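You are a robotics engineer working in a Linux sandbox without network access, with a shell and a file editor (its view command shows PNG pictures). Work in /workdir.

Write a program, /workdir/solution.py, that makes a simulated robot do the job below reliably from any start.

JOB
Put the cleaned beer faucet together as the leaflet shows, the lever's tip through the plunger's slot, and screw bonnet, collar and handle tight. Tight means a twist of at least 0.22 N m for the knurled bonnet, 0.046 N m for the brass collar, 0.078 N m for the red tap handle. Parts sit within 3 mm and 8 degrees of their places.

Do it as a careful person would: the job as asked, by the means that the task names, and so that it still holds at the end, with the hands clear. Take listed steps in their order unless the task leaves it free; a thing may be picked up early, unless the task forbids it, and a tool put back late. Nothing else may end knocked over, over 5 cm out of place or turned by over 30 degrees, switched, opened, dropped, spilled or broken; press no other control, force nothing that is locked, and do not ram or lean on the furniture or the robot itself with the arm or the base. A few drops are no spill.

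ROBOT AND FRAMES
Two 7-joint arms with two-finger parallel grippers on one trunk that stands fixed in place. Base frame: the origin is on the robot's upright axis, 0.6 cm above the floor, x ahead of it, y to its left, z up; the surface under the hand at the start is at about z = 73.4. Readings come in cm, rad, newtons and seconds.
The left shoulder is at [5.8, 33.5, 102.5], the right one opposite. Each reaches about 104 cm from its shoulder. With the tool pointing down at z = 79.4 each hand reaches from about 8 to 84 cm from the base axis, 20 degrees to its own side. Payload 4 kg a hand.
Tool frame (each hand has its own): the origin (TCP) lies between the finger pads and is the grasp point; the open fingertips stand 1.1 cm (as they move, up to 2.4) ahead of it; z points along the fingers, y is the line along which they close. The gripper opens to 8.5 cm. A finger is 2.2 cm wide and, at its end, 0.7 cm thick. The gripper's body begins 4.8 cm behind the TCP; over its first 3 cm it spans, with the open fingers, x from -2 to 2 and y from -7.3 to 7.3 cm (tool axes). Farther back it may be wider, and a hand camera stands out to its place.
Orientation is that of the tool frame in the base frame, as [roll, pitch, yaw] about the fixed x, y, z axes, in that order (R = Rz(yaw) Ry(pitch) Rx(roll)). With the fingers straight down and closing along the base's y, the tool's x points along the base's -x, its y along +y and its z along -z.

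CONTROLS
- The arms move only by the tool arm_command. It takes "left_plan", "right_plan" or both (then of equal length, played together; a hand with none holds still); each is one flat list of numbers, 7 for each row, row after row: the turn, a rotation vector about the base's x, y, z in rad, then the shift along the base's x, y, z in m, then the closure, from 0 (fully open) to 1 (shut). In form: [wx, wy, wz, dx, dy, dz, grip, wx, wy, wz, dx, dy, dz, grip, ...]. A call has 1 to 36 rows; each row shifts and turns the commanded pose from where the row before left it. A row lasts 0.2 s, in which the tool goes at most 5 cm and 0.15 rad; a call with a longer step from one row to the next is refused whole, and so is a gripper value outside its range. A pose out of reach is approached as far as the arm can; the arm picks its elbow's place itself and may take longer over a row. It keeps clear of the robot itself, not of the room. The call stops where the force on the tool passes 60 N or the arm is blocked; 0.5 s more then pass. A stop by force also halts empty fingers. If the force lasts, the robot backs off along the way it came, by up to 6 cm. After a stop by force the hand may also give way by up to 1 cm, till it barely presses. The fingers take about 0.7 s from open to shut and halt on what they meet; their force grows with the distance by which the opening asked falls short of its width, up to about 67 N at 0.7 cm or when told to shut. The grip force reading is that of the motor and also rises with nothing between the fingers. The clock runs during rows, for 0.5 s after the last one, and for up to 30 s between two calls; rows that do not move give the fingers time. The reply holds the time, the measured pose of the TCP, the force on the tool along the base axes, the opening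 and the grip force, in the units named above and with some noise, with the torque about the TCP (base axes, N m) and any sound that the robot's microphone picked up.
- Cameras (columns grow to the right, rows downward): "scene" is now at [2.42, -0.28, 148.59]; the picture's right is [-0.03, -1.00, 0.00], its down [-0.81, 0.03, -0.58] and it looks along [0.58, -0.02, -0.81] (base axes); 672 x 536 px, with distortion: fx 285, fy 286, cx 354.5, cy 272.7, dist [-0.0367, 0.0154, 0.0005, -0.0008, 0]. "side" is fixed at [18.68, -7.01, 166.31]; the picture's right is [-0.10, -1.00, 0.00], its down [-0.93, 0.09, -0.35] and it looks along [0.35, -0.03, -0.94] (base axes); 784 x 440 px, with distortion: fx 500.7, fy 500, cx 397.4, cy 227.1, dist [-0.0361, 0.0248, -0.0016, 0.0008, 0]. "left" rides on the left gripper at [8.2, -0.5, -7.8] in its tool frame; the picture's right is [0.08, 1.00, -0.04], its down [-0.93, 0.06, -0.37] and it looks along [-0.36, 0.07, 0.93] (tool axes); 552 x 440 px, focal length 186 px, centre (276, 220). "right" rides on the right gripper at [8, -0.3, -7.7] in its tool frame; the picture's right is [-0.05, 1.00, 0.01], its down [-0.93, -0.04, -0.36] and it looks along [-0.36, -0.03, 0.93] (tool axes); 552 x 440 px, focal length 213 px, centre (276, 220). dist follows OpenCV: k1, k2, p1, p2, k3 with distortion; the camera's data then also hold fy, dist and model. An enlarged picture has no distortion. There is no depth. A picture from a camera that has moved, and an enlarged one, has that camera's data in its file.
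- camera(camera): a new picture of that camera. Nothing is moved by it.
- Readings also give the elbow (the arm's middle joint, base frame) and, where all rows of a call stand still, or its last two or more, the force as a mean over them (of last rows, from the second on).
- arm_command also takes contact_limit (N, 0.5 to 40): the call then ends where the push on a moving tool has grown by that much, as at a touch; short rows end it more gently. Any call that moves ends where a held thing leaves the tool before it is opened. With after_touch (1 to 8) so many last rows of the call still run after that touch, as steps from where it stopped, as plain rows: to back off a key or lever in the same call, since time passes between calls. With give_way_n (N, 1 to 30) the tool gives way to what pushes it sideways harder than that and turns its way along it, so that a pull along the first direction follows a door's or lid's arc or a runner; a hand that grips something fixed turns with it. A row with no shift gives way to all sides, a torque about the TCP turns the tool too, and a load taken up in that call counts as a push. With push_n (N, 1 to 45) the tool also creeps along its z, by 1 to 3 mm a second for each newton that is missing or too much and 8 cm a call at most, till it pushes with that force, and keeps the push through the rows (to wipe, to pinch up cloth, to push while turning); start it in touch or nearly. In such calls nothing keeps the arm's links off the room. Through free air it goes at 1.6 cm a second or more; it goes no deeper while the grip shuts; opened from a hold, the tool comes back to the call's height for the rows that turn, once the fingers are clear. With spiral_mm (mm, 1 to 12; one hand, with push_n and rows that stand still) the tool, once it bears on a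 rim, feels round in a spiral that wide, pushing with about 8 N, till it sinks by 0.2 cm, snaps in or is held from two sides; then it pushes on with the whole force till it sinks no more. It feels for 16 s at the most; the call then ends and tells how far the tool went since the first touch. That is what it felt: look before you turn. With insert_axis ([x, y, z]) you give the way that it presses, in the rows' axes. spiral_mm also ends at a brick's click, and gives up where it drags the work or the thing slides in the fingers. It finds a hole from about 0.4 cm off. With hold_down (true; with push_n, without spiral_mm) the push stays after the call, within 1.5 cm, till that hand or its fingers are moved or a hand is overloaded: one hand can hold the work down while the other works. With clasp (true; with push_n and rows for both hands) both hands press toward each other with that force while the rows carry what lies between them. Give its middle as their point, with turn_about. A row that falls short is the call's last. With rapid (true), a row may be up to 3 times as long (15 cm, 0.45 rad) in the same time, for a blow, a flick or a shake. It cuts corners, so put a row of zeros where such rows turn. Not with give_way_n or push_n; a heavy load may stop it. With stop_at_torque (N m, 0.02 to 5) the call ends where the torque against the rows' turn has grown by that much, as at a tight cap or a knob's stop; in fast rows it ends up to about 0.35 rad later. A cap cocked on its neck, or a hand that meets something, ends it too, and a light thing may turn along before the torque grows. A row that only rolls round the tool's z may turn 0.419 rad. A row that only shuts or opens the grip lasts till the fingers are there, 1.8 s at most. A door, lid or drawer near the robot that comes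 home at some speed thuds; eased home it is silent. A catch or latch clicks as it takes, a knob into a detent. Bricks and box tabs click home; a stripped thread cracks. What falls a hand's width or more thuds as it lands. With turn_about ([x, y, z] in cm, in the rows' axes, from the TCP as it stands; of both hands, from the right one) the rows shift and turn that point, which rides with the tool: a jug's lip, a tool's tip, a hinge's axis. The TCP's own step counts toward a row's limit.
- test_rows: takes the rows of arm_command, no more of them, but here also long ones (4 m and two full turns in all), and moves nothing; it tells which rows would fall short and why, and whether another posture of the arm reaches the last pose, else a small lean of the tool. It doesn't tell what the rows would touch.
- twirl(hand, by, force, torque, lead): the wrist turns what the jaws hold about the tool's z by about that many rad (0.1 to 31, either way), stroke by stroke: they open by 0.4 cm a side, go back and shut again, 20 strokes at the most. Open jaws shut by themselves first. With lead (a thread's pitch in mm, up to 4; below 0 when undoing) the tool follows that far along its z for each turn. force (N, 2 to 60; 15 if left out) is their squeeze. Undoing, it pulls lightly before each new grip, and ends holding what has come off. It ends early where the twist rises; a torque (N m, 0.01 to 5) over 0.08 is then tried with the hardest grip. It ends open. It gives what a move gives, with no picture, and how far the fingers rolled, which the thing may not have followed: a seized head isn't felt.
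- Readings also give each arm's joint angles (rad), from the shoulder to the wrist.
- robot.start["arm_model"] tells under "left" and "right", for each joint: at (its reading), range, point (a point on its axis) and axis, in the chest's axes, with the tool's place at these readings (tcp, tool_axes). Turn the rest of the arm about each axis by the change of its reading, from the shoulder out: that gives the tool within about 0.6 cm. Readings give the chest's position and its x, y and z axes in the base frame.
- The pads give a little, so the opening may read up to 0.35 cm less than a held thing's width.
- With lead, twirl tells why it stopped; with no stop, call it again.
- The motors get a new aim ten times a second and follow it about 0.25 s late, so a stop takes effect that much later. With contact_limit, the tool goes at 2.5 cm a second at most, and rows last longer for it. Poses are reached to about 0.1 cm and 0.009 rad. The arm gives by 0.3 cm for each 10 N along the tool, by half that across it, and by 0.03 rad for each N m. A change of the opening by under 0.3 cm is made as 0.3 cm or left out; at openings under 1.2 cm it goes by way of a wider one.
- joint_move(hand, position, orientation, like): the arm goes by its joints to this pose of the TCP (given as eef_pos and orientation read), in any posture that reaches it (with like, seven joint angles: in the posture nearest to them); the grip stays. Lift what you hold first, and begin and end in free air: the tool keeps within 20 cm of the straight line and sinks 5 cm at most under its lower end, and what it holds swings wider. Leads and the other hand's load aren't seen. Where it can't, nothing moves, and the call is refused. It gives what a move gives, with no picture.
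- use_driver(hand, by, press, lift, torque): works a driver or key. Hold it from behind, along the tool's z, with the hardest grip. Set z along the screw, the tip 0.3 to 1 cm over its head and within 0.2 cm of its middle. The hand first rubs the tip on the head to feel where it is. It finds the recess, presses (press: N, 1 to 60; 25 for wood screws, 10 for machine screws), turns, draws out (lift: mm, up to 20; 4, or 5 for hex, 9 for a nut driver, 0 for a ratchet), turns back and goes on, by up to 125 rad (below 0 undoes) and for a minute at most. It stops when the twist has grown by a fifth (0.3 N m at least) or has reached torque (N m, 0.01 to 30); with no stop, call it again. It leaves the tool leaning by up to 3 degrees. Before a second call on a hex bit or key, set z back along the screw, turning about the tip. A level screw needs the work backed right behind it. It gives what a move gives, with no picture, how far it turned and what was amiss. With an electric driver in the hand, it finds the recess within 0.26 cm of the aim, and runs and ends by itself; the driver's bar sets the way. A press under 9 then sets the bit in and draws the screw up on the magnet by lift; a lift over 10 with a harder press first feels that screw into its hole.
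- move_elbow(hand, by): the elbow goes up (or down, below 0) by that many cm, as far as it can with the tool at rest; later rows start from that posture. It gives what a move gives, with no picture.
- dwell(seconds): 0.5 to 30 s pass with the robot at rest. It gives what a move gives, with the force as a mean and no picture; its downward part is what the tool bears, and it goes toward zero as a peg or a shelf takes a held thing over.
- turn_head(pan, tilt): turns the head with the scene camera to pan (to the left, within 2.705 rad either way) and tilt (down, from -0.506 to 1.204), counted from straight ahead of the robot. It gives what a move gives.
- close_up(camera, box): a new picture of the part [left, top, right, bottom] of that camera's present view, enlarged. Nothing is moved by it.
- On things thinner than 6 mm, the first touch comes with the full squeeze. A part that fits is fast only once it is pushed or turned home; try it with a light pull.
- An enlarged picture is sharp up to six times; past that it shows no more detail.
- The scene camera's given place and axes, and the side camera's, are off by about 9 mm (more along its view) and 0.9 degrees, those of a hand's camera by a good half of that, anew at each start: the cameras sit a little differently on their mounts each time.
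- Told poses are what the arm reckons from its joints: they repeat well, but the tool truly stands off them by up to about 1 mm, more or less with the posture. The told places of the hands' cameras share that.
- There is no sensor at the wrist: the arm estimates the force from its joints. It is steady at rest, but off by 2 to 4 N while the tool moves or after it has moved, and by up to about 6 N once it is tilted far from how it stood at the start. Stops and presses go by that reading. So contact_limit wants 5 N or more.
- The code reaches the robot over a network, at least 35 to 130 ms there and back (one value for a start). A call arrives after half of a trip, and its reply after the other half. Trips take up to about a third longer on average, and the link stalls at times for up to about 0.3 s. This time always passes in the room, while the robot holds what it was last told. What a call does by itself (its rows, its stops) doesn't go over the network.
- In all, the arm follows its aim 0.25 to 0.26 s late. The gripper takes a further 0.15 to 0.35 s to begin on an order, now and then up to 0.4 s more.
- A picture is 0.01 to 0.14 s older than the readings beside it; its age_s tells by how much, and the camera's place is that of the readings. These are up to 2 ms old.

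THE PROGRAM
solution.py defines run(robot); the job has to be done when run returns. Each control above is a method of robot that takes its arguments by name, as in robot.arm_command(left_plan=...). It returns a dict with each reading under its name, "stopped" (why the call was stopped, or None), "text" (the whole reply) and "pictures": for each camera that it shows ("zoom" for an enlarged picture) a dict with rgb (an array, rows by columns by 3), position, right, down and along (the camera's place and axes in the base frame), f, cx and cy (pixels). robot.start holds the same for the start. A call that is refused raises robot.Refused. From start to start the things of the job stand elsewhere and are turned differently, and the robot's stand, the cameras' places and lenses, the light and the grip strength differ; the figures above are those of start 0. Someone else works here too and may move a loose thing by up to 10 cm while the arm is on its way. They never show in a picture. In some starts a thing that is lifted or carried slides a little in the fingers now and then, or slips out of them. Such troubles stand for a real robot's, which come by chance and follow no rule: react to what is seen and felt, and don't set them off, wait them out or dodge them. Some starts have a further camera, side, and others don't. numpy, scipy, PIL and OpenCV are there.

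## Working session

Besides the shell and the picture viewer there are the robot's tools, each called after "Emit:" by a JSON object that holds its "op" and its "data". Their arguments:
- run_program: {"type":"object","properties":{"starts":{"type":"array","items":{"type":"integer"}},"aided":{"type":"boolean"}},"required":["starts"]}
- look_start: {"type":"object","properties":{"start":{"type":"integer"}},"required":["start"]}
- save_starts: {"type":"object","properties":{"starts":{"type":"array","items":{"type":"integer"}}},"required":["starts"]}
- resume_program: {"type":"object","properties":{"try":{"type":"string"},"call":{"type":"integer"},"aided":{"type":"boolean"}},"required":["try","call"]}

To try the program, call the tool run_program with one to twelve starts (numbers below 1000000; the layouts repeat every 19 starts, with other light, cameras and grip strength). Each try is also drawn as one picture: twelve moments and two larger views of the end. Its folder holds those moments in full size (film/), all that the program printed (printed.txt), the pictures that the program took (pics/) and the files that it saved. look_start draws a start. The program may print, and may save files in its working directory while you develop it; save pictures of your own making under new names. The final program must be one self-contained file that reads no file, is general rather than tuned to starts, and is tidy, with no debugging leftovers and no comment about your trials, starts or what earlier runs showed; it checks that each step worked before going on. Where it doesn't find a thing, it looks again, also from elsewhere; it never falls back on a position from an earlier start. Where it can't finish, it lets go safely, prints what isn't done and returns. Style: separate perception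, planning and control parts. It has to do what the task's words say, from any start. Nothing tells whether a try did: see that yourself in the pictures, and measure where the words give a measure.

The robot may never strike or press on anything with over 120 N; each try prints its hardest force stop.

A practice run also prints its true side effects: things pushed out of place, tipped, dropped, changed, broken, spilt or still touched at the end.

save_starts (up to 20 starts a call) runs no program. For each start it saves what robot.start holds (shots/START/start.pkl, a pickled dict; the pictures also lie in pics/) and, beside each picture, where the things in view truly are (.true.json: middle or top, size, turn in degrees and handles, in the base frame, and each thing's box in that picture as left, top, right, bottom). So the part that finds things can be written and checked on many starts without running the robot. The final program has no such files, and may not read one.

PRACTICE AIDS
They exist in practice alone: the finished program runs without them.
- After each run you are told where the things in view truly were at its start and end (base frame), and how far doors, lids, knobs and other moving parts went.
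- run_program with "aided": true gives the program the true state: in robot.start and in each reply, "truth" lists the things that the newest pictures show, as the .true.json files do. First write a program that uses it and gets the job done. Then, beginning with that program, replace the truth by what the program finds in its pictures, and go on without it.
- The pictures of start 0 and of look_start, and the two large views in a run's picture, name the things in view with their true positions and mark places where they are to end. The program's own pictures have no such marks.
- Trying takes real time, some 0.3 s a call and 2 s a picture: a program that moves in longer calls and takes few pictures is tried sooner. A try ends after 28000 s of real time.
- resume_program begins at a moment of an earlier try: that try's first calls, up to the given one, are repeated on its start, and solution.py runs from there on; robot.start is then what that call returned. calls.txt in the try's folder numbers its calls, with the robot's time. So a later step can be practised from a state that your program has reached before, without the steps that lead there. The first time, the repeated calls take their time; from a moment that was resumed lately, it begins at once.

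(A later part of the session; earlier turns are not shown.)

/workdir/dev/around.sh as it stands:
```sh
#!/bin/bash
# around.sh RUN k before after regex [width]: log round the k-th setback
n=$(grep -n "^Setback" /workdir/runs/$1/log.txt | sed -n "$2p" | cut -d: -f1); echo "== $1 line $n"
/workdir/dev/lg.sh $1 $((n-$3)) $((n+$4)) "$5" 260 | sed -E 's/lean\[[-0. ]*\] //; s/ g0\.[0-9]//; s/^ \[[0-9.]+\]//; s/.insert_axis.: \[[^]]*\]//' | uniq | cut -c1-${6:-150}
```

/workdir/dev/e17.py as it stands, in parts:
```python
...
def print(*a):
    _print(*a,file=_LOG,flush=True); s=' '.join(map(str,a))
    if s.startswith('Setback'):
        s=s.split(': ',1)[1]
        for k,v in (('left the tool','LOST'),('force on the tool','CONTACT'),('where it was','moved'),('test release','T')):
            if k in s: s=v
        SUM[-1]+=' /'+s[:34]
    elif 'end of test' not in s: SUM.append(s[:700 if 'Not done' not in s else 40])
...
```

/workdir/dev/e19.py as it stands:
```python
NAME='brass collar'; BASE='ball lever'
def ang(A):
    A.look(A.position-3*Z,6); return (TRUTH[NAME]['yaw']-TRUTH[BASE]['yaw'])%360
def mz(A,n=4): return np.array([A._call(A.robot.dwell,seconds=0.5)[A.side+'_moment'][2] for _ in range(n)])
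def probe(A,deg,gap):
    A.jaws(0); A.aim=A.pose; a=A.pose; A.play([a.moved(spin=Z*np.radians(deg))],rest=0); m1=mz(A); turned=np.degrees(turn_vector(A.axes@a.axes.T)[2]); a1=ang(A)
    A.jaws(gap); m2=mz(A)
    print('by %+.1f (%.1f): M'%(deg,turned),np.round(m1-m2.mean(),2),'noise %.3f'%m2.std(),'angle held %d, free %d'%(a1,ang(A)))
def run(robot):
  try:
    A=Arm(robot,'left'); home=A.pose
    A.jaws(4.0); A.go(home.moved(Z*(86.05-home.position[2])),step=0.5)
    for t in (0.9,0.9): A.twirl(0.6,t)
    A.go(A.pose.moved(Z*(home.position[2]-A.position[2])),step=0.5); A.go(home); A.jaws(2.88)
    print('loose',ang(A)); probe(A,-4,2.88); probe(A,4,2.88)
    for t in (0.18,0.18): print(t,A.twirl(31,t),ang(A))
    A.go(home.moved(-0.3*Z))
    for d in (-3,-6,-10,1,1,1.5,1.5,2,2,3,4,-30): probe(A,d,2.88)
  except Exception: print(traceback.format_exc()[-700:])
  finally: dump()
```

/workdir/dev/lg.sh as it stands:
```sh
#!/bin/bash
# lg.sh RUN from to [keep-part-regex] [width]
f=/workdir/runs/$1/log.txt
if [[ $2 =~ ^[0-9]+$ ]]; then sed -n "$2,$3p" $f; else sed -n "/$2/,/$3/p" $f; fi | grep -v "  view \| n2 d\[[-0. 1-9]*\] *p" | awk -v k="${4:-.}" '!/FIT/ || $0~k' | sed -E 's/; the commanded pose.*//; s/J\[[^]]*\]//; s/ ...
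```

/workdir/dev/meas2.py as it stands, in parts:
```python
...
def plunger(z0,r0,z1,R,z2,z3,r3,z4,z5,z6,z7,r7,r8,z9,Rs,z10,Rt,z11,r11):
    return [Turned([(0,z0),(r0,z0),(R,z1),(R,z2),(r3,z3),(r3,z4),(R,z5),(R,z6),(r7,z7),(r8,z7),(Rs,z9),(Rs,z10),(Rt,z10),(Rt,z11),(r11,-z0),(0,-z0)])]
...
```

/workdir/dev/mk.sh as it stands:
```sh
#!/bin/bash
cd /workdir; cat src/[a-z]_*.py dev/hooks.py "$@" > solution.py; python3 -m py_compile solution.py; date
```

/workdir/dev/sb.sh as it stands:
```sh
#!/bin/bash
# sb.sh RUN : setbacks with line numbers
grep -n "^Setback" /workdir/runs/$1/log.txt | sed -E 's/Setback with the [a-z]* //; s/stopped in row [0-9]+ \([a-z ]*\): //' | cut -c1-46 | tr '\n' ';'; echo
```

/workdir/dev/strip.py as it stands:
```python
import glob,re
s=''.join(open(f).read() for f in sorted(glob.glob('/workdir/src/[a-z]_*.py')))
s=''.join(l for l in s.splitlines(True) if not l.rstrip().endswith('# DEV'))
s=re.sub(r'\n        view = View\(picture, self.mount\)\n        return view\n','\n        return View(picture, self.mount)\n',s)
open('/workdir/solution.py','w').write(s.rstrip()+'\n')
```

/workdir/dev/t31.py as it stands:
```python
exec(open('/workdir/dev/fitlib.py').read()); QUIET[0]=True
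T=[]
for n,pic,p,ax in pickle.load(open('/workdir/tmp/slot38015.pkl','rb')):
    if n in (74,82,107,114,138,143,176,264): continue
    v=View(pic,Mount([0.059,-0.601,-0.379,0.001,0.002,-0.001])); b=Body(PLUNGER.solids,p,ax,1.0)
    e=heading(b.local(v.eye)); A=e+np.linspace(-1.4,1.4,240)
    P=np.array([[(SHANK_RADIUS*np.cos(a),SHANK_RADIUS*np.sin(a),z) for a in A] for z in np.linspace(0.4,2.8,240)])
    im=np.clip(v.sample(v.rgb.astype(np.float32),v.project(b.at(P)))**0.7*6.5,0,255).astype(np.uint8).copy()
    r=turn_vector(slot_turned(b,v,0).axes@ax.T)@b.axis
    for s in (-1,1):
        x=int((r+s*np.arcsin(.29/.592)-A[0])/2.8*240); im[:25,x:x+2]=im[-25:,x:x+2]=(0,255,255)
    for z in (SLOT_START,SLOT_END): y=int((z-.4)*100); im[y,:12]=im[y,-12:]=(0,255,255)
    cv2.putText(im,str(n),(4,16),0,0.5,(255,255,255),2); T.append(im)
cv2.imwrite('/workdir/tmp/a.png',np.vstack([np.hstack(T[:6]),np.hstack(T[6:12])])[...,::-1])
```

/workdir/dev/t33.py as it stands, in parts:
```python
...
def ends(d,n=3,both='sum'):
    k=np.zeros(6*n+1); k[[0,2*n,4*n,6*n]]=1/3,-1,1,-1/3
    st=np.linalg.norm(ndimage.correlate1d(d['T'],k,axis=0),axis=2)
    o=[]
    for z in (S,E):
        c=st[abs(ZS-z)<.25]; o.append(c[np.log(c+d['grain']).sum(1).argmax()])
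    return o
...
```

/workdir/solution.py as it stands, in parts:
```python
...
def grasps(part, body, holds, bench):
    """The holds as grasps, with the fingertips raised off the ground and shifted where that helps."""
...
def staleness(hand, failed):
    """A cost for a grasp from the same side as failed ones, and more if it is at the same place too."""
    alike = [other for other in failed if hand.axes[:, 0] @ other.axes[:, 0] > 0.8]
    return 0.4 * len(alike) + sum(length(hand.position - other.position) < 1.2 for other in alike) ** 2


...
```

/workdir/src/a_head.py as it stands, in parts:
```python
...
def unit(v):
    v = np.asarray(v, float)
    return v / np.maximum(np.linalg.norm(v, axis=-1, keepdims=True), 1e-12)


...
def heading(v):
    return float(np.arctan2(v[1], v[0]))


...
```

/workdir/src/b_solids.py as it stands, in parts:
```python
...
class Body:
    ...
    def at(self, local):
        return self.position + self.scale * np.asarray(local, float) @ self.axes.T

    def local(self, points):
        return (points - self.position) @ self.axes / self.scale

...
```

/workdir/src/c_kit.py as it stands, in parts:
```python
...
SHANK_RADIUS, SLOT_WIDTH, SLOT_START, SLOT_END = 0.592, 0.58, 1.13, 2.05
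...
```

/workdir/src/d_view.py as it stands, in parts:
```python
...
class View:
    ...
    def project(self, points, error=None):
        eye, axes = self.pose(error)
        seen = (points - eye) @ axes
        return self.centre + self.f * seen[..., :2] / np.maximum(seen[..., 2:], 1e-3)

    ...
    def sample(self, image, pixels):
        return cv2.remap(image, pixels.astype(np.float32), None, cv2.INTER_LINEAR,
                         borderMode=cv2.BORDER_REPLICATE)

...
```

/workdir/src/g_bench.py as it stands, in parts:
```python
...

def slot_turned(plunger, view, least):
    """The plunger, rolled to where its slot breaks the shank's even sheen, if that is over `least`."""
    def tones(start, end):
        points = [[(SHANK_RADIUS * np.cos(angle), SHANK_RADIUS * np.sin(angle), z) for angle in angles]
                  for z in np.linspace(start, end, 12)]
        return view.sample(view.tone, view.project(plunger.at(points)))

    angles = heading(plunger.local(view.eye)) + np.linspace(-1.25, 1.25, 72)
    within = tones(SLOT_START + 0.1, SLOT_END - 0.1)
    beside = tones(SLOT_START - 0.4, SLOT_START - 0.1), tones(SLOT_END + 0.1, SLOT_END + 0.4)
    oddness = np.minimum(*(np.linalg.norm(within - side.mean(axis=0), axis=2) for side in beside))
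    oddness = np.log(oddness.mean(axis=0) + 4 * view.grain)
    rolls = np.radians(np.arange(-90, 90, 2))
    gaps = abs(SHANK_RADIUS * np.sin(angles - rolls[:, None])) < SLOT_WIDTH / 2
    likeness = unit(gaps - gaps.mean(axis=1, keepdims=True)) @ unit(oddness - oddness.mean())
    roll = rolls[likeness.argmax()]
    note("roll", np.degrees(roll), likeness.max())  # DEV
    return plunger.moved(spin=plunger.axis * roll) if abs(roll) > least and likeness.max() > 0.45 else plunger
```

```bash
cd /workdir && python3 - <<'E'
p='src/g_bench.py'; s=open(p).read()
a=s.index('def slot_turned(plunger, view, least):'); b=s.index('    rolls = np.radians(np.arange(-90, 90, 2))',a)
s=s[:a]+'''def slot_signs(plunger, view, angles):
    """How much each line along the shank looks cut by the slot: odd in tone and, unlike a shadow, with sharp ends."""
    along = np.arange(SLOT_START - 0.4, SLOT_END + 0.4, 0.01)
    points = [[(SHANK_RADIUS * np.cos(angle), SHANK_RADIUS * np.sin(angle), z) for angle in angles] for z in along]
    tones = view.sample(view.tone, view.project(plunger.at(points))) / view.grain
    within = tones[(along > SLOT_START + 0.1) & (along < SLOT_END - 0.1)]
    beside = tones[along < SLOT_START - 0.1], tones[along > SLOT_END + 0.1]
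    oddness = np.minimum(*(np.linalg.norm(within - side.mean(axis=0), axis=2) for side in beside))
    steps = np.linalg.norm(tones[12:-6] - tones[6:-12] - (tones[18:] - tones[:-18]) / 3, axis=2)
    signs = np.tanh(oddness.mean(axis=0) / 16)
    for end in (SLOT_START, SLOT_END):
        near = steps[abs(along[9:-9] - end) < 0.25]
        signs += np.tanh(near[np.log1p(near).sum(axis=1).argmax()] / 8)
    return signs


def slot_turned(plunger, view, least):
    """The plunger, rolled to where its slot breaks the shank's even sheen, if that is over `least`."""
    angles = heading(plunger.local(view.eye)) + np.linspace(-1.25, 1.25, 72)
    signs = slot_signs(plunger, view, angles)
'''+s[b:]
assert s.count('unit(oddness - oddness.mean())')==1
s=s.replace('unit(oddness - oddness.mean())','unit(signs - signs.mean())')
open(p,'w').write(s)
E
python3 dev/t31.py && sed 's/WHICH={[^}]*}; SEED=33; Assembly.TRIES=8/WHICH={PLUNGER:1}; SEED=41/' dev/e17.py > dev/e19.py && grep -n "WHICH=" dev/e19.py && dev/mk.sh dev/e19.py
```

```text
32:Assembly.carry=carry; Assembly.fit=fit_; WHICH={PLUNGER:1}; SEED=41
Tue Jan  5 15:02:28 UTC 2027
```

View /workdir/tmp/a.png

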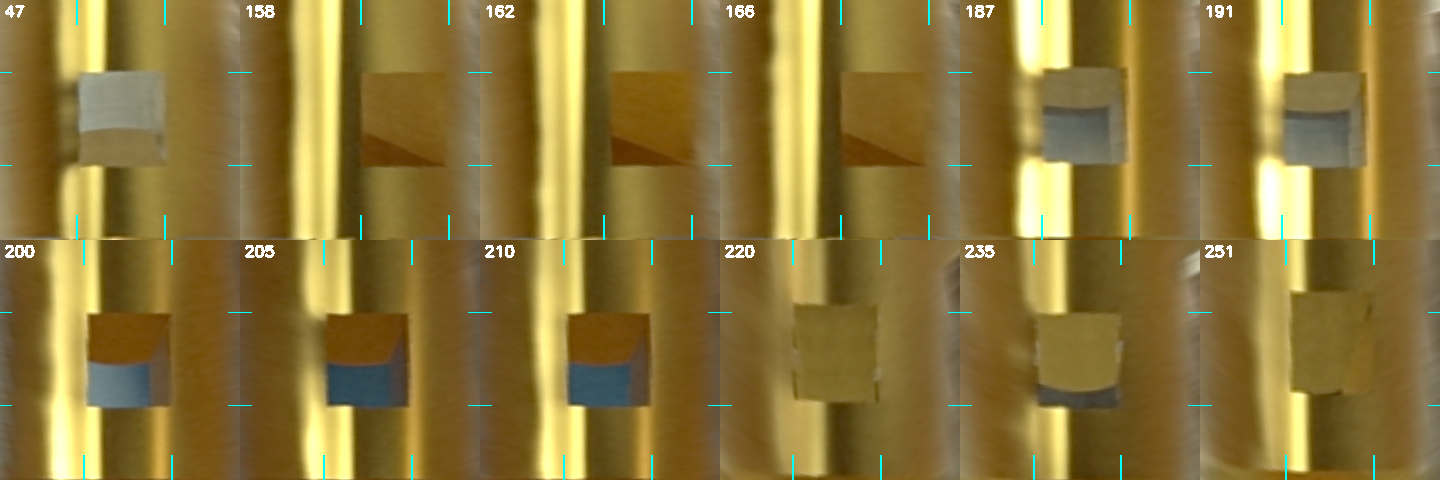

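```bash
cd /workdir && grep -h "^def plan_pick" -A44 src/h_plan.py; grep -n "^ON_TABLE\|^ON_FAUCET\|^REGRASP\|^DETOUR" src/h_plan.py
```

```text
def plan_pick(arms, part, bench, failed):
    """The arm and the grasp that best take a part to the faucet, or else to a handier place."""
    body, surroundings = bench.parts[part], Surroundings(bench, but=part)

    @lru_cache
    def options(holds):
        found = [(grasp.cost + staleness(grasp.hand, failed)
                  + max(strain(arm, grasp.hand), strain(arm, backed_off(grasp.hand))), arm, grasp)
                 for grasp in grasps(part, body, holds, bench) for arm in arms]
        return sorted(found, key=lambda option: option[0])

    @lru_cache(maxsize=None)
    def hindrance(hand, width):
        cost = surroundings.crowding(hand, width + SPARE)
        if cost == np.inf or surroundings.blocks(hand, width):
            return np.inf
        return cost + surroundings.blindness(hand, body.at(Z * part.hold))

    def makes_a_change(place):
        return part.keyed or length(place.middle - body.middle) > 3 or place.axis @ body.axis < 0.95

    best = np.inf, None, None
    for detour, holds, kind in ((0, proper_holds, seats), (5, makeshift_holds, seats),
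                                *((8 + 2 * rank, makeshift_holds, kind) for rank, kind in enumerate(ON_TABLE))):
        for cost, arm, grasp in options(holds) if detour < best[0] else ():
            if cost + detour >= best[0]:
                break
            cost += detour + hindrance(grasp.hand, grasp.width)
            if cost < best[0]:
                held = body.seen_from(grasp.hand)
                places = [place for place in kind(part, held, bench) if kind is seats or makes_a_change(place)]
                more, place = best_place(arm, part, held, places, surroundings, best[0] - cost)
                if place:
                    best = cost + more, arm, grasp
                    names = kind.__name__, holds.__name__  # DEV
    if not best[1]:
        raise Setback(f"there is no way to take the {part.name}")
    note("plan", part.name, names[0], best[0], best[1].side, best[1]._split(best[2].hand, 2.7), names[1], best[2].width)  # DEV
    return best[1:]


def twirling_pose(part, bench, along, spin):
    body = bench.goal(part, along, spin)
    return hand_at(part, body, part.hold, body.axes @ DOWN, part.width * bench.scale)

224:ON_FAUCET, ON_TABLE = (seats,), (standing_room, room_on_rest, lying_room, upside_down_room)
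```

```bash
cd /workdir && grep -h "^def staleness" -A8 src/h_plan.py; grep -n "self.grasps" src/m_job.py
```

```text
def staleness(hand, failed):
    """A cost for a grasp from the same side as failed ones, and more if it is at the same place too."""
    alike = [other for other in failed if hand.axes[:, 0] @ other.axes[:, 0] > 0.8]
    return 0.4 * len(alike) + sum(length(hand.position - other.position) < 1.2 for other in alike) ** 2


def plan_pick(arms, part, bench, failed):
    """The arm and the grasp that best take a part to the faucet, or else to a handier place."""
    body, surroundings = bench.parts[part], Surroundings(bench, but=part)
16:        self.grasps, self.finds = [], []  # what has been tried for the present part
21:        self.grasps, self.finds = [], []
222:        bench, failed = self.bench, list(self.grasps)
226:            self.grasps.append(grasp.hand)
```

```bash
cd /workdir && python3 - <<'E'
p='src/m_job.py'; s=open(p).read()
a="            self.grasps.append(grasp.hand)\n"
if 'self.grasps[len(failed):]' not in s:
    assert s.count(a)==1
    s=s.replace(a,"            if not staleness(grasp.hand, self.grasps[len(failed):]):\n    "+a); open(p,'w').write(s)
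E
sed -n 220,230p src/m_job.py; dev/mk.sh dev/e19.py && python3 -m py_compile solution.py
```

```text
    def approach(self, part):
        """Go over the part and look at it, until it is where it was expected; gives the grasp."""
        bench, failed = self.bench, list(self.grasps)
        for _ in range(4):
            planned = bench.parts[part]
            arm, grasp = plan_pick(self.arms, part, bench, failed)
            if not staleness(grasp.hand, self.grasps[len(failed):]):
                self.grasps.append(grasp.hand)
            self.travel(arm, backed_off(grasp.hand), grasp.width + SPARE)
            bench.follow_parts(part, arm.look(planned.middle, 8))
            if much_the_same(bench.parts[part], planned):
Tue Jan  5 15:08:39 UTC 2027
```

Emit:
{"op": "run_program", "data": {"starts": [38015,201,202,203,206,217], "aided": true}}

```text
start 38015: the program ran to its end; ended at 240 s after 87 calls; force stops 0; side effects: none; picture: runs/057_start38015/film.png
truly, at the start (base frame, cm): valve plunger middle [56.1, -39.7, 77.1], turned -98.0 degrees; ball lever middle [57.2, -1.1, 78.9], turned -89.0 degrees; black ball washer middle [51.6, -1.2, 76.7], turned -95.0 degrees; blue friction washer middle [51.6, 4.1, 76.6], turned -93.0 degrees; knurled bonnet middle [52.4, 9.6, 76.6], turned 31.0 degrees; brass collar middle [57.3, 3.0, 76.0], turned -42.0 degrees; red tap handle middle [58.2, 9.8, 79.5], turned 72.0 degrees; plunger rest middle [56.2, -38.8, 75.8], turned -98.0 degrees; drying board middle [54.3, 4.3, 76.0], turned -89.0 degrees; white spacer middle [51.9, -57.0, 76.4], turned -125.0 degrees
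truly, at the end (base frame, cm): valve plunger middle [65.6, -16.0, 82.4], turned -92.0 degrees; ball lever middle [57.2, -1.1, 78.9], turned -89.0 degrees; black ball washer middle [51.6, -1.2, 76.7], turned -95.0 degrees; blue friction washer middle [51.6, 4.1, 76.6], turned -93.0 degrees; knurled bonnet middle [52.4, 9.6, 76.6], turned 31.0 degrees; brass collar middle [57.3, 3.0, 76.0], turned -42.0 degrees; red tap handle middle [58.2, 9.8, 79.5], turned 72.0 degrees; white spacer middle [51.9, -57.0, 76.4], turned -125.0 degrees; white spacer middle [46.4, -72.8, 76.4], turned -68.0 degrees; rubber bumper middle [51.3, -77.0, 75.6], turned -92.0 degrees; plunger rest middle [56.2, -38.9, 75.8], turned -98.0 degrees; rubber bumper middle [59.3, -77.3, 75.6], turned -92.0 degrees; black rod grip middle [69.3, -77.7, 78.4], turned -92.0 degrees; scrap tray middle [73.7, -66.2, 76.0], turned -142.0 degrees
plunger: /T

start 201: the program ran to its end; ended at 275 s after 99 calls; force stops 0; side effects: none; picture: runs/057_start201/film.png
truly, at the start (base frame, cm): valve plunger middle [55.9, -30.3, 76.9], turned -109.0 degrees; ball lever middle [74.7, 6.2, 78.8], turned -73.0 degrees; black ball washer middle [68.8, 4.4, 76.5], turned 106.0 degrees; blue friction washer middle [67.2, 10.2, 76.4], turned -68.0 degrees; knurled bonnet middle [66.0, 14.3, 76.4], turned 160.0 degrees; brass collar middle [71.7, 12.5, 75.7], turned -123.0 degrees; red tap handle middle [70.9, 19.3, 79.5], turned -166.0 degrees; drying board middle [70.1, 11.0, 75.8], turned -73.0 degrees; plunger rest middle [56.2, -29.3, 75.5], turned -109.0 degrees
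truly, at the end (base frame, cm): valve plunger middle [64.4, -14.3, 82.6], turned -105.0 degrees; ball lever middle [74.7, 6.2, 78.8], turned -73.0 degrees; black ball washer middle [68.8, 4.4, 76.5], turned 106.0 degrees; blue friction washer middle [67.2, 10.2, 76.4], turned -68.0 degrees; knurled bonnet middle [66.0, 14.3, 76.4], turned 160.0 degrees; brass collar middle [71.7, 12.5, 75.7], turned -123.0 degrees; red tap handle middle [70.9, 19.3, 79.5], turned -166.0 degrees; white spacer middle [36.0, -60.5, 76.2], turned -105.0 degrees; white spacer middle [42.1, -62.7, 76.2], turned -141.0 degrees; rubber bumper middle [37.2, -70.5, 75.2], turned -105.0 degrees; rubber bumper middle [45.0, -72.6, 75.2], turned -105.0 degrees; black rod grip middle [54.7, -75.1, 78.3], turned -105.0 degrees; scrap tray middle [61.9, -59.6, 75.7], turned -160.0 degrees; plunger rest middle [56.5, -29.2, 75.5], turned -108.0 degrees
plunger: /T /it can't be put on as it is held.

start 202: the program ran to its end; ended at 271 s after 111 calls; force stops 0; side effects: none; picture: runs/057_start202/film.png
truly, at the start (base frame, cm): valve plunger middle [57.9, -26.4, 76.1], turned -80.0 degrees; ball lever middle [64.3, 6.8, 77.7], turned -111.0 degrees; black ball washer middle [59.3, 8.9, 75.7], turned 72.0 degrees; blue friction washer middle [61.1, 13.7, 75.6], turned -100.0 degrees; knurled bonnet middle [62.2, 19.6, 75.6], turned -162.0 degrees; brass collar middle [67.4, 11.8, 75.0], turned 108.0 degrees; red tap handle middle [66.1, 15.1, 78.4], turned 143.0 degrees; plunger rest middle [57.7, -25.5, 74.9], turned -80.0 degrees; drying board middle [63.7, 12.7, 75.0], turned -111.0 degrees
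truly, at the end (base frame, cm): valve plunger middle [65.4, -7.3, 81.1], turned -99.0 degrees; ball lever middle [64.3, 6.8, 77.7], turned -111.0 degrees; black ball washer middle [59.3, 8.9, 75.7], turned 72.0 degrees; blue friction washer middle [61.1, 13.7, 75.6], turned -100.0 degrees; knurled bonnet middle [62.2, 19.6, 75.6], turned -162.0 degrees; brass collar middle [67.4, 11.8, 75.0], turned 108.0 degrees; red tap handle middle [66.1, 15.1, 78.4], turned 143.0 degrees; white spacer middle [50.9, -58.3, 75.5], turned -120.0 degrees; rubber bumper middle [43.9, -66.2, 74.7], turned -99.0 degrees; white spacer middle [44.0, -47.0, 75.5], turned -85.0 degrees; rubber bumper middle [51.8, -67.5, 74.7], turned -99.0 degrees; black rod grip middle [61.6, -69.0, 77.4], turned -99.0 degrees; scrap tray middle [64.8, -48.7, 75.1], turned -45.0 degrees; red player middle [38.7, -92.0, 74.8], turned -99.0 degrees; red player middle [46.6, -93.3, 74.8], turned -99.0 degrees
plunger: /T /it can't be put on as it is held.

start 203: the program ran to its end; ended at 231 s after 87 calls; force stops 0; side effects: none; picture: runs/057_start203/film.png
truly, at the start (base frame, cm): valve plunger middle [59.0, -24.1, 76.1], turned -54.0 degrees; ball lever middle [42.1, 13.1, 77.9], turned -122.0 degrees; black ball washer middle [37.1, 16.3, 75.7], turned -124.0 degrees; blue friction washer middle [40.0, 21.1, 75.6], turned 84.0 degrees; knurled bonnet middle [44.1, 24.6, 75.6], turned -36.0 degrees; brass collar middle [43.1, 15.9, 74.9], turned 163.0 degrees; red tap handle middle [48.1, 22.9, 78.6], turned 113.0 degrees; plunger rest middle [58.4, -23.3, 74.8], turned -54.0 degrees; drying board middle [42.6, 19.5, 75.0], turned -122.0 degrees
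truly, at the end (base frame, cm): valve plunger middle [56.7, -5.9, 81.6], turned -82.0 degrees; ball lever middle [42.1, 13.1, 77.9], turned -122.0 degrees; black ball washer middle [37.1, 16.3, 75.7], turned -124.0 degrees; blue friction washer middle [40.0, 21.1, 75.6], turned 84.0 degrees; knurled bonnet middle [44.1, 24.6, 75.6], turned -36.0 degrees; brass collar middle [43.1, 15.9, 74.9], turned 163.0 degrees; red tap handle middle [48.1, 22.9, 78.6], turned 113.0 degrees; white spacer middle [48.5, -55.1, 75.5], turned -46.0 degrees; white spacer middle [47.8, -63.7, 75.5], turned -125.0 degrees; rubber bumper middle [53.8, -68.4, 74.4], turned -82.0 degrees; rubber bumper middle [61.7, -67.2, 74.4], turned -82.0 degrees; scrap tray middle [63.2, -51.6, 74.9], turned -72.0 degrees; black rod grip middle [71.6, -65.7, 77.1], turned -82.0 degrees
plunger: /T

start 206: the program ran to its end; ended at 890 s after 230 calls; force stops 0; side effects: none; picture: runs/057_start206/film.png
truly, at the start (base frame, cm): valve plunger middle [63.1, -37.9, 76.9], turned -98.0 degrees; ball lever middle [73.1, -3.3, 78.4], turned 7.0 degrees; black ball washer middle [67.9, -3.4, 76.5], turned -69.0 degrees; blue friction washer middle [66.3, 1.6, 76.4], turned -52.0 degrees; knurled bonnet middle [63.3, 6.9, 76.4], turned 166.0 degrees; brass collar middle [70.1, 3.8, 75.8], turned -73.0 degrees; red tap handle middle [70.3, 9.8, 79.3], turned -43.0 degrees; drying board middle [68.8, 2.5, 75.8], turned -71.0 degrees; plunger rest middle [63.2, -37.0, 75.6], turned -98.0 degrees; faucet leaflet middle [81.3, -36.0, 86.8], turned -101.0 degrees
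truly, at the end (base frame, cm): valve plunger middle [59.4, -23.3, 82.1], turned -104.0 degrees; ball lever middle [73.1, -3.3, 78.4], turned 7.0 degrees; black ball washer middle [67.9, -3.4, 76.5], turned -69.0 degrees; blue friction washer middle [66.3, 1.6, 76.4], turned -52.0 degrees; knurled bonnet middle [63.3, 6.9, 76.4], turned 166.0 degrees; brass collar middle [70.1, 3.8, 75.8], turned -73.0 degrees; red tap handle middle [70.3, 9.8, 79.3], turned -43.0 degrees; white spacer middle [33.6, -62.2, 76.4], turned -145.0 degrees; scrap tray middle [49.7, -68.2, 75.9], turned -163.0 degrees; white spacer middle [34.8, -73.3, 76.4], turned -104.0 degrees; rubber bumper middle [33.1, -80.1, 75.3], turned -104.0 degrees; rubber bumper middle [40.9, -82.0, 75.3], turned -104.0 degrees; black rod grip middle [50.6, -84.4, 78.5], turned -104.0 degrees; plunger rest middle [63.5, -36.9, 75.6], turned -98.0 degrees
plunger: /T /the jaws closed to 1.4 cm, not to  /it can't be put on as it is held.

start 217: the program ran to its end; ended at 3611 s after 689 calls; force stops 0; side effects: none; picture: runs/057_start217/film.png
truly, at the start (base frame, cm): valve plunger middle [77.9, -14.0, 76.3], turned -100.0 degrees; ball lever middle [61.5, 29.1, 78.2], turned -60.0 degrees; black ball washer middle [54.6, 27.4, 75.9], turned -101.0 degrees; blue friction washer middle [54.0, 33.3, 75.8], turned 127.0 degrees; knurled bonnet middle [52.9, 40.3, 75.8], turned -177.0 degrees; brass collar middle [60.2, 34.9, 75.1], turned 128.0 degrees; red tap handle middle [57.5, 38.3, 78.9], turned 166.0 degrees; drying board middle [56.8, 33.6, 75.2], turned -81.0 degrees
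truly, at the end (base frame, cm): valve plunger middle [76.5, -1.6, 74.8], turned -117.0 degrees; ball lever middle [61.5, 29.1, 78.2], turned -60.0 degrees; black ball washer middle [54.6, 27.4, 75.9], turned -101.0 degrees; blue friction washer middle [54.0, 33.3, 75.8], turned 127.0 degrees; knurled bonnet middle [52.9, 40.3, 75.8], turned -177.0 degrees; brass collar middle [60.2, 34.9, 75.1], turned 128.0 degrees; red tap handle middle [57.5, 38.3, 78.9], turned 166.0 degrees; white spacer middle [56.0, -50.9, 75.5], turned -135.0 degrees; rubber bumper middle [60.5, -52.5, 74.7], turned -84.0 degrees; white spacer middle [57.9, -35.7, 75.5], turned -51.0 degrees; rubber bumper middle [68.5, -51.7, 74.7], turned -84.0 degrees; red player middle [62.3, -78.7, 74.8], turned -84.0 degrees; drying board middle [56.8, 33.6, 75.2], turned -81.0 degrees; red player middle [70.2, -77.9, 74.8], turned -84.0 degrees
plunger: /T /the jaws closed to 1.8 cm, not to  /the jaws closed to 1.7 cm, not to  /LOST /there is no way to take the valve  /moved /there is no way to take the valve  /there is no way to take the valve  /there is no way to take the valve  /there is no way to take the valve  /moved /there is no way to take the valve  /there is no way to take the valve  /there is no way to take the valve  FAILED
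```

```bash
cd /workdir && python3 dev/strip.py && cp solution.py dev/final_058.py && for d in runs/057_*; do echo -n "$d "; grep "TRUE valve plunger" $d/log.txt | tail -1 | cut -c1-90; done
```

```text
runs/057_start201     TRUE valve plunger ([64.4, -14.3, 82.6], -105.0, 10, [81.4, 83.8])
runs/057_start202     TRUE valve plunger ([65.4, -7.3, 81.1], -99.0, 172, [80.1, 82.1])
runs/057_start203     TRUE valve plunger ([56.7, -5.9, 81.6], -82.0, 6, [80.5, 82.7])
runs/057_start206     TRUE valve plunger ([59.4, -23.3, 82.1], -104.0, 1, [81.2, 83.1])
runs/057_start217     TRUE valve plunger ([76.5, -1.6, 74.8], -117.0, 136, [73.3, 76.2])
runs/057_start38015     TRUE valve plunger ([65.6, -16.0, 82.4], -92.0, 169, [81.3, 83.5])
```

```bash
cd /workdir && dev/sb.sh 057_start217; dev/around.sh 057_start217 2 9 0 "plunger" 150;  dev/around.sh 057_start217 4 16 0 "plunger" 150; dev/around.sh 057_start217 5 3 0 "plunger" 150; grep "FIT leaflet\|FIT faucet \|FIT rest" runs/057_start217/log.txt | cut -c1-110 | head -4; grep -n " plan " runs/057_start217/log.txt | cut -c1-150 | head -12
```

```text
86:plunger: test release.;156:plunger: the jaws closed to 1.8 cm, not to;296:plunger: the jaws closed to 1.7 cm, not to;469:plunger: the held thing left the tool; the;609:plunger: there is no way to take the valve;755:plunger: the valve plunger isn't where it ;894:plunger: there is no way to take the valve;1030:plunger: there is no way to take the valv;1166:plunger: there is no way to take the valv;1302:plunger: there is no way to take the valv;1449:plunger: the valve plunger isn't where it;1589:plunger: there is no way to take the valv;1724:plunger: there is no way to take the valv;1860:plunger: there is no way to take the valv;
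== 057_start217 line 156
 FIT plunger [75.51 -3.14 74.42] z [0.04 -0.99 0.07] sup0.67 0.67 0.74 ERR[0.05 0.04 0.08]
 FIT plunger [75.51 -3.14 74.41] z [0.04 -0.99 0.07] sup0.59 0.59 0.75 ERR[0.05 0.04 0.06]
 roll 0.0 0.98
 r n10 d[0.02 -0.11 -3.91] cl10 p[75.66 -9.38 77.23] lean[0.31 0.01] yaw-1.52 f[0.5 0.8 1.9] w3.0 
 r n4 d[0. 0. 0.] {'push_n': 4} p[75.78 -9.38 77.21] lean[0.31 0.01] yaw-1.52 f[0.1 0.6 4.] w3.0 
 r n4 d[0. 0. 0.] {'push_n': 4} p[75.79 -9.25 77.28] lean[0.32 0.01] yaw-1.52 f[0.5 1.1 4.3] w1.76 g30.2 
 TRUE plunger ([76.0, -6.2, 74.7], -97.0, 57, [73.1, 76.3])
Setback with the plunger: the jaws closed to 1.8 cm, not to 2.0.
== 057_start217 line 469
 FIT plunger [77.15 -2.85 74.40] z [-0.28 -0.95 0.08] sup0.49 0.49 0.78 ERR[-0.1 0.07 -0.03]
 r n3 d[-0.01 0.01 -7.14] cl12 p[75.26 -9.07 81.2] lean[0.26 -0.08] yaw-1.86 f[0.3 1.4 2.3] w3.04 
 FIT plunger [77.17 -2.87 74.42] z [-0.29 -0.95 0.07] sup0.68 0.68 0.78 ERR[-0.09 0.06 -0.02]
 FIT plunger [77.18 -2.87 74.42] z [-0.29 -0.95 0.07] sup0.48 0.48 0.78 ERR[-0.09 0.06 -0.02]
 roll 0.0 0.96
 r n10 d[-0.01 -0.09 -3.91] cl10 p[75.25 -9.14 77.23] lean[0.26 -0.08] yaw-1.86 f[0.8 1.1 1.7] w3.04 
 r n4 d[0. 0. 0.] {'push_n': 4} p[75.4 -9.1 77.2] lean[0.26 -0.08] yaw-1.86 f[-0.1 0.4 2.6] w3.04 
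 r n4 d[0. 0. 0.] {'push_n': 4} p[75.44 -9.05 77.25] lean[0.26 -0.08] yaw-1.86 f[-0.3 -0.5 4.] w1.84 g35.3 
 TRUE plunger ([76.4, -6.0, 74.7], -107.0, 45, [73.0, 76.3])
 r n4 d[0. 0. 1.2] cl20 p[75.32 -9.04 78.01] lean[0.26 -0.08] yaw-1.86 f[0.1 1.8 -2.3] w1.84 g34.9 
 r n2 d[0.12 -0.01 0.44] cl20 p[75.4 -9.12 78.46] lean[0.26 -0.07] yaw-1.86 f[-0.5 1.9 -1.3] w1.84 g35.7 
## insert plunger cpu 563
 r n18 d[-12.53 9.06 8.01] p[71.47 -6.22 81.02] lean[0.33 -0.32] yaw-1.68 f[-0.7 2.1 0.4] w1.12 stopped in row 6 (right hand): the held thing left the
Setback with the plunger: stopped in row 6 (right hand): the held thing left the tool
== 057_start217 line 609
 FIT plunger [85.17 14.21 74.42] z [-0.16 0.98 0.07] sup0.65 0.65 0.44 ERR[8.14 19.09 -0.12]
 TRUE plunger ([76.5, -1.6, 74.8], -117.0, 136, [73.3, 76.2])
## pick plunger cpu 816
Setback with the plunger: there is no way to take the valve plunger.
    FIT faucet [65.955 11.367 82.041] x [ 0.1  -0.99  0.  ] z [0. 0. 1.] s1.056 sup0.59 
    FIT rest [ 78.141 -13.052  73.818] x [-0.2  -0.98  0.  ] z [0. 0. 1.] s1.056 sup0.68 
    FIT leaflet [115.556 -23.823  73.818] x [ 0.1 -1.   0. ] z [0. 0. 1.] s0.992 sup0.72 
    FIT rest [ 78.191 -13.09   73.818] x [-0.2  -0.98  0.  ] z [0. 0. 1.] s1.056 sup0.65 
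63:    plan valve plunger seats 1.110373620362412 right [-0.027 -0.137  0.    -1.767] proper_holds 1.9844080363142613
130:    plan valve plunger seats 4.226179244522847 right [ 0.272  0.003  0.    -1.56 ] proper_holds 1.9844080363142613
140:    plan valve plunger seats 12.785560630324857 right [ 0.314  0.012  0.    -1.531] makeshift_holds 1.9819312874536852
268:    plan valve plunger seats 4.7258415950975765 right [ 0.271 -0.025  0.    -1.663] proper_holds 1.9844080363142613
278:    plan valve plunger seats 7.59157653992057 right [ 0.271 -0.029  0.    -1.677] proper_holds 1.9844080363142613
439:    plan valve plunger seats 8.318314848696062 right [ 0.262 -0.073  0.    -1.844] proper_holds 1.9844080363142613
449:    plan valve plunger seats 11.383251196214898 right [ 0.261 -0.079  0.    -1.867] proper_holds 1.9844080363142613
744:    plan valve plunger seats 3.8964658078406016 right [ 0.246 -0.117  0.    -2.014] proper_holds 1.9844080363142613
1438:    plan valve plunger seats 5.294659621464955 right [ 0.246 -0.117  0.    -2.013] proper_holds 1.9844080363142613
```

```bash
cd /workdir && dev/around.sh 057_start217 6 14 0 "plunger" 130; grep -B2 "^## pick" runs/057_start217/log.txt | grep FIT | sed -E 's/ x \[[^]]*\]//; s/ +/ /g' | cut -c18-150; python3 dev/w.py 0.55 057_start217:747 057_start217:754 057_start217:1448 2>&1 | tail -3; cat dev/w.py | head -20
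```

```text
== 057_start217 line 755
 FIT plunger [77.76 1.45 74.42] z [-0.42 -0.90 0.07] sup0.64 0.64 0.52 ERR[-0.16 0.06 -0.12]
 TRUE plunger ([76.5, -1.6, 74.8], -117.0, 136, [73.3, 76.2])
## pick plunger cpu 1064
 plan plunger seats 3.89 right [0.24 -0.11 0. -2.01] proper_holds 1.98
 r n19 d[34.94 53.52 -11.59] p[74.95 -4.31 88.39] lean[0.24 -0.12] yaw-2.01 f[-0.2 1.9 0.6] w3.04 
 FIT plunger [77.77 1.51 74.42] z [-0.43 -0.89 0.07] sup0.40 0.4 0.83 ERR[-0.16 0.13 -0.12]
 FIT plunger [77.77 1.51 74.42] z [-0.43 -0.9 0.06] sup0.28 0.28 0.83 ERR[-0.16 0.12 -0.15]
 FIT plunger [76.39 6.32 74.38] z [-0.97 -0.00 0.20] sup0.35 0.35 0.59 ERR[-3.36 7.92 0.27]
 FIT plunger [76.46 6.60 74.42] z [-0.99 0.00 0.07] sup0.30 0.3 0.43 ERR[-3.35 8.21 -0.12]
 r n3 d[-0.01 0.08 -7.79] cl12 p[74.97 -4.24 80.55] lean[0.24 -0.11] yaw-2.01 f[0.6 1.1 2.] w3.04 
 FIT plunger [78.77 1.64 74.42] z [-0.35 -0.93 0.07] sup0.07 0.07 1.0 ERR[1.1 0.15 -0.12]
 FIT plunger [77.12 2.41 74.39] z [-0.35 -0.93 0.06] sup0.06 0.06 0.97 ERR[-0.55 0.91 -0.2]
Setback with the plunger: the valve plunger isn't where it was.
r [ 78.515 -10.792 76.415] z [-0.195 -0.981 0. ] s1.056 sup0.90 0.9 0.73 [0.9 0.69 0.45] ERR[-0.03 -0.05 0.11]
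r [ 77.531 -15.557 76.415] z [0.19 0.982 0. ] s1.056 sup0.39 0.39 0.75 [1.14 0.96 0.76] ERR[0.26 1.71 0.11]
r [75.543 -3.165 74.428] z [ 0.011 -0.997 0.077] s1.056 sup0.74 0.74 0.69 [0.66 0.51 0.34] ERR[-0.02 0.02 0.08]
r [76.151 -2.916 74.428] z [-0.092 -0.993 0.077] s1.056 sup0.74 0.74 0.68 [0.69 0.55 0.35] ERR[-0.06 -0.02 0.08]
r [77.082 -2.867 74.428] z [-0.269 -0.96 0.077] s1.056 sup0.66 0.66 0.7 [0.64 0.5 0.31] ERR[-0.11 0.04 -0.02]
r [85.173 14.214 74.428] z [-0.16 0.984 0.077] s1.056 sup0.65 0.65 0.44 [0.9 0.76 0.63] ERR[ 8.14 19.09 -0.12]
r [77.76 1.451 74.428] z [-0.427 -0.901 0.077] s1.056 sup0.64 0.64 0.52 [0.74 0.53 0.37] ERR[-0.16 0.06 -0.12]
r [84.256 22.52 74.428] z [ 0.002 -0.997 0.077] s1.056 sup0.56 0.56 0.48 [0.93 0.78 0.64] ERR[ 7.76 20.81 -0.12]
r [85.174 14.212 74.428] z [-0.16 0.984 0.077] s1.056 sup0.45 0.64 0.44 [0.89 0.76 0.62] ERR[ 8.14 19.08 -0.12]
r [84.895 23.333 74.428] z [-0.18 -0.981 0.077] s1.056 sup0.52 0.52 0.46 [1. 0.87 0.73] ERR[ 7.8 21.67 -0.12]
r [85.248 13.186 74.428] z [-0.171 0.982 0.077] s1.056 sup0.66 0.66 0.54 [0.89 0.76 0.63] ERR[ 8.18 18.05 -0.12]
r [77.758 1.449 74.428] z [-0.427 -0.901 0.077] s1.056 sup0.45 0.64 0.53 [0.74 0.54 0.37] ERR[-0.16 0.05 -0.12]
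r [85.318 12.353 74.428] z [-0.181 0.981 0.077] s1.056 sup0.59 0.59 0.53 [0.92 0.77 0.64] ERR[ 8.22 17.21 -0.12]
r [85.248 13.187 74.428] z [-0.173 0.982 0.077] s1.056 sup0.45 0.65 0.49 [0.89 0.76 0.63] ERR[ 8.17 18.05 -0.12]
r [84.259 22.515 74.428] z [-0.006 -0.997 0.077] s1.056 sup0.38 0.55 0.52 [0.93 0.79 0.66] ERR[ 7.74 20.8 -0.12]
057_start217:747 178
057_start217:754 179
057_start217:1448 366
# w.py scale RUN:line ... : the last view before each log line
exec(open('/workdir/dev/fitlib.py').read())
k=float(sys.argv[1]); ims=[]; C={}
for a in sys.argv[2:]:
    r,n=a.split(':'); L=open(f'/workdir/runs/{r}/log.txt').read().split('\n')[:int(n)]
    i=int([l for l in L if l.startswith('    view ')][-1].split()[1])
    if r not in C: C[r]=kept(r)
    ims.append(C[r][i].rgb[:, :][:440*2]); print(a,i)
ims=[cv2.resize(m,(552,440),interpolation=cv2.INTER_AREA) for m in ims]
montage(ims,'/workdir/tmp/a.png',cols=3,scale=k)
```

View /workdir/tmp/a.png

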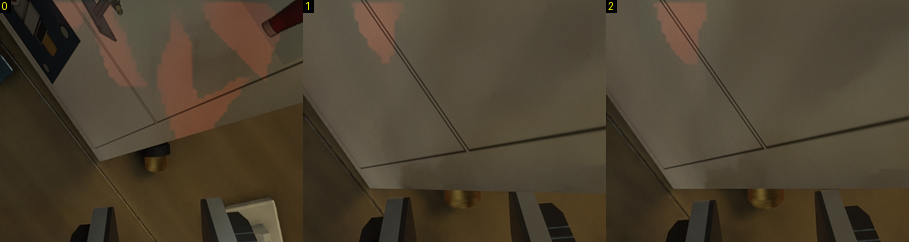

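```bash
cd /workdir && python3 - <<'E'
import glob,re,numpy as np,collections
L=collections.defaultdict(list)
for f in sorted(glob.glob('runs/*/log.txt')):
    run=f.split('/')[1]
    if run<'030': continue
    for k,m in enumerate(re.finditer(r'FIT leaflet \[([^]]*)\] x \[([^]]*)\].* s([\d.]+) sup([\d.]+)',open(f).read())):
        L[int(run.split('start')[1])%19].append((run,k,*map(float,m[1].split()[:2]),float(m[3]),float(m[4])))
for l in sorted(L):
    a=np.array([x[2:] for x in L[l]]); top=a[a[:,3]>=np.percentile(a[:,3],75)]; med=np.median(top,0)
    bad=collections.Counter(x[0] for x in L[l] if np.hypot(x[2]-med[0],x[3]-med[1])>4)
    print(l,len(a),np.round(med,2),dict(bad))
E
grep -h "def find_stands" -A22 src/g_bench.py; grep -h "^def spot(" -A16 src/*.py; grep -h "^LEAFLET" -A3 src/c_kit.py; n=$(grep -n "FIT leaflet" runs/057_start217/log.txt | head -1 | cut -d: -f1); python3 dev/w.py 1 057_start217:$n
```

```text
0 15 [74.37 -3.9   1.04  0.84] {}
1 11 [ 84.81 -12.82   0.96   0.73] {'033_start134': 1, '037_start153': 1, '050_start191': 1}
2 13 [74.53  2.71  1.05  0.8 ] {}
3 24 [ 79.72 -19.9    1.     0.84] {}
4 74 [105.07 -39.21   0.98   0.82] {'034_start137': 27, '035_start137': 1, '036_start137': 11, '044_start137': 13, '049_start137': 3}
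5 16 [ 81.98 -17.33   1.     0.83] {}
6 15 [79.53 -0.27  1.04  0.86] {'034_start139': 2}
7 12 [79.45  2.71  1.05  0.75] {}
8 37 [73.94 19.3   1.04  0.77] {'032_start122': 2, '036_start141': 8, '043_start160': 1, '044_start141': 6, '057_start217': 4}
9 19 [84.65 -3.38  1.    0.8 ] {}
10 12 [105.49 -42.01   0.98   0.88] {'048_start181': 1}
11 17 [ 82.04 -17.17   0.96   0.79] {}
12 32 [82.75 -5.77  1.01  0.82] {}
13 18 [78.81  3.43  1.01  0.86] {'036_start146': 1, '046_start165': 1, '049_start184': 2}
14 7 [ 80.49 -25.54   1.04   0.8 ] {}
15 8 [ 87.51 -20.15   0.95   0.84] {}
16 42 [101.25 -41.44   1.     0.66] {'030_start111': 1, '034_start130': 7, '035_start130': 1, '036_start130': 6, '037_start149': 1, '044_start130': 6, '046_start168': 1, '049_start130': 2, '049_start187': 4, '057_start206': 3}
17 6 [ 72.77 -16.92   1.04   0.88] {'030_start112': 1}
18 13 [79.25 15.64  0.96  0.84] {}
    def find_stands(self, views, wide_view):
        board = spot(LOADED_BOARD, views, self.table, self.scale, cell=0.7)
        rest = spot(LOADED_REST, views, self.table, self.scale, cell=0.4)
        if rest.support < self.SURE:
            rest = best_of([rest, spot(REST, views, self.table, self.scale, cell=0.4)])
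        facing = [axes for axes in yaws(40) if axes[0, 1] > 0.7]
        leaflet = spot(LEAFLET, [wide_view], self.table, 1.0, 0.04, 1.6, facing, (36, 48, 0))
        for name, solids, body in (("board", BOARD, board), ("rest", REST, rest), ("leaflet", LEAFLET, leaflet)):
            show(name, body)  # DEV
            if body.support > self.FOUND:
                self.stands[name] = Body(solids, body.position, body.axes, body.scale)

    def follow_stand(self, name, view):
        """Fit a stand anew, with what lies on it; tells whether it is still about where it was."""
        last = self.stands[name]
        stand = search([last], [view], 0.25, (1.5, 1.5, 0), 0.05 * Z, count=1, screens=self.bodies(but=name))[0]
        show(name, stand)  # DEV
        if stand.support > self.FOUND:
            self.stands[name] = stand
            if stand.solids is BOARD:
                view.balance(stand, BOARD_COLOUR, self.bodies(but=name))
            for part, body in self.parts.items():
                if is_over(last, body.middle):
def spot(solids, views, height, scale=1.0, growth=0.0, cell=0.55, turns=yaws(40), reach=(24, 32, 0)):
    """The best placing of a thing that stands at a known height anywhere in the views."""
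    found = []
    for view in views:
        middle = view.on_level(view.size / 2, height)
        guesses = [Body(solids, middle, axes, scale) for axes in turns]
        found += search(guesses, [view], cell, reach, Z * np.pi / 20, growth)
    return best_of(found)


def spot_faucet(views, table):
    return best_of(spot(FAUCET, views, table + FAUCET_HEIGHT, scale, 0.04) for scale in (0.95, 1.06))


def size_up(rough, view):
    """The faucet with the size that it seems to have in a close picture from the head."""
    guesses = [Body(FAUCET, rough.position, rough.axes, scale) for scale in np.arange(0.86, 1.17, 0.02)]
LEAFLET = [Hull([(x, y + back, z) for x in (-21.3, 21.3) for y, z in ((0, 0), (13.6, 26.8))
                 for back in (0, 0.3)])]


057_start217:43 15
```

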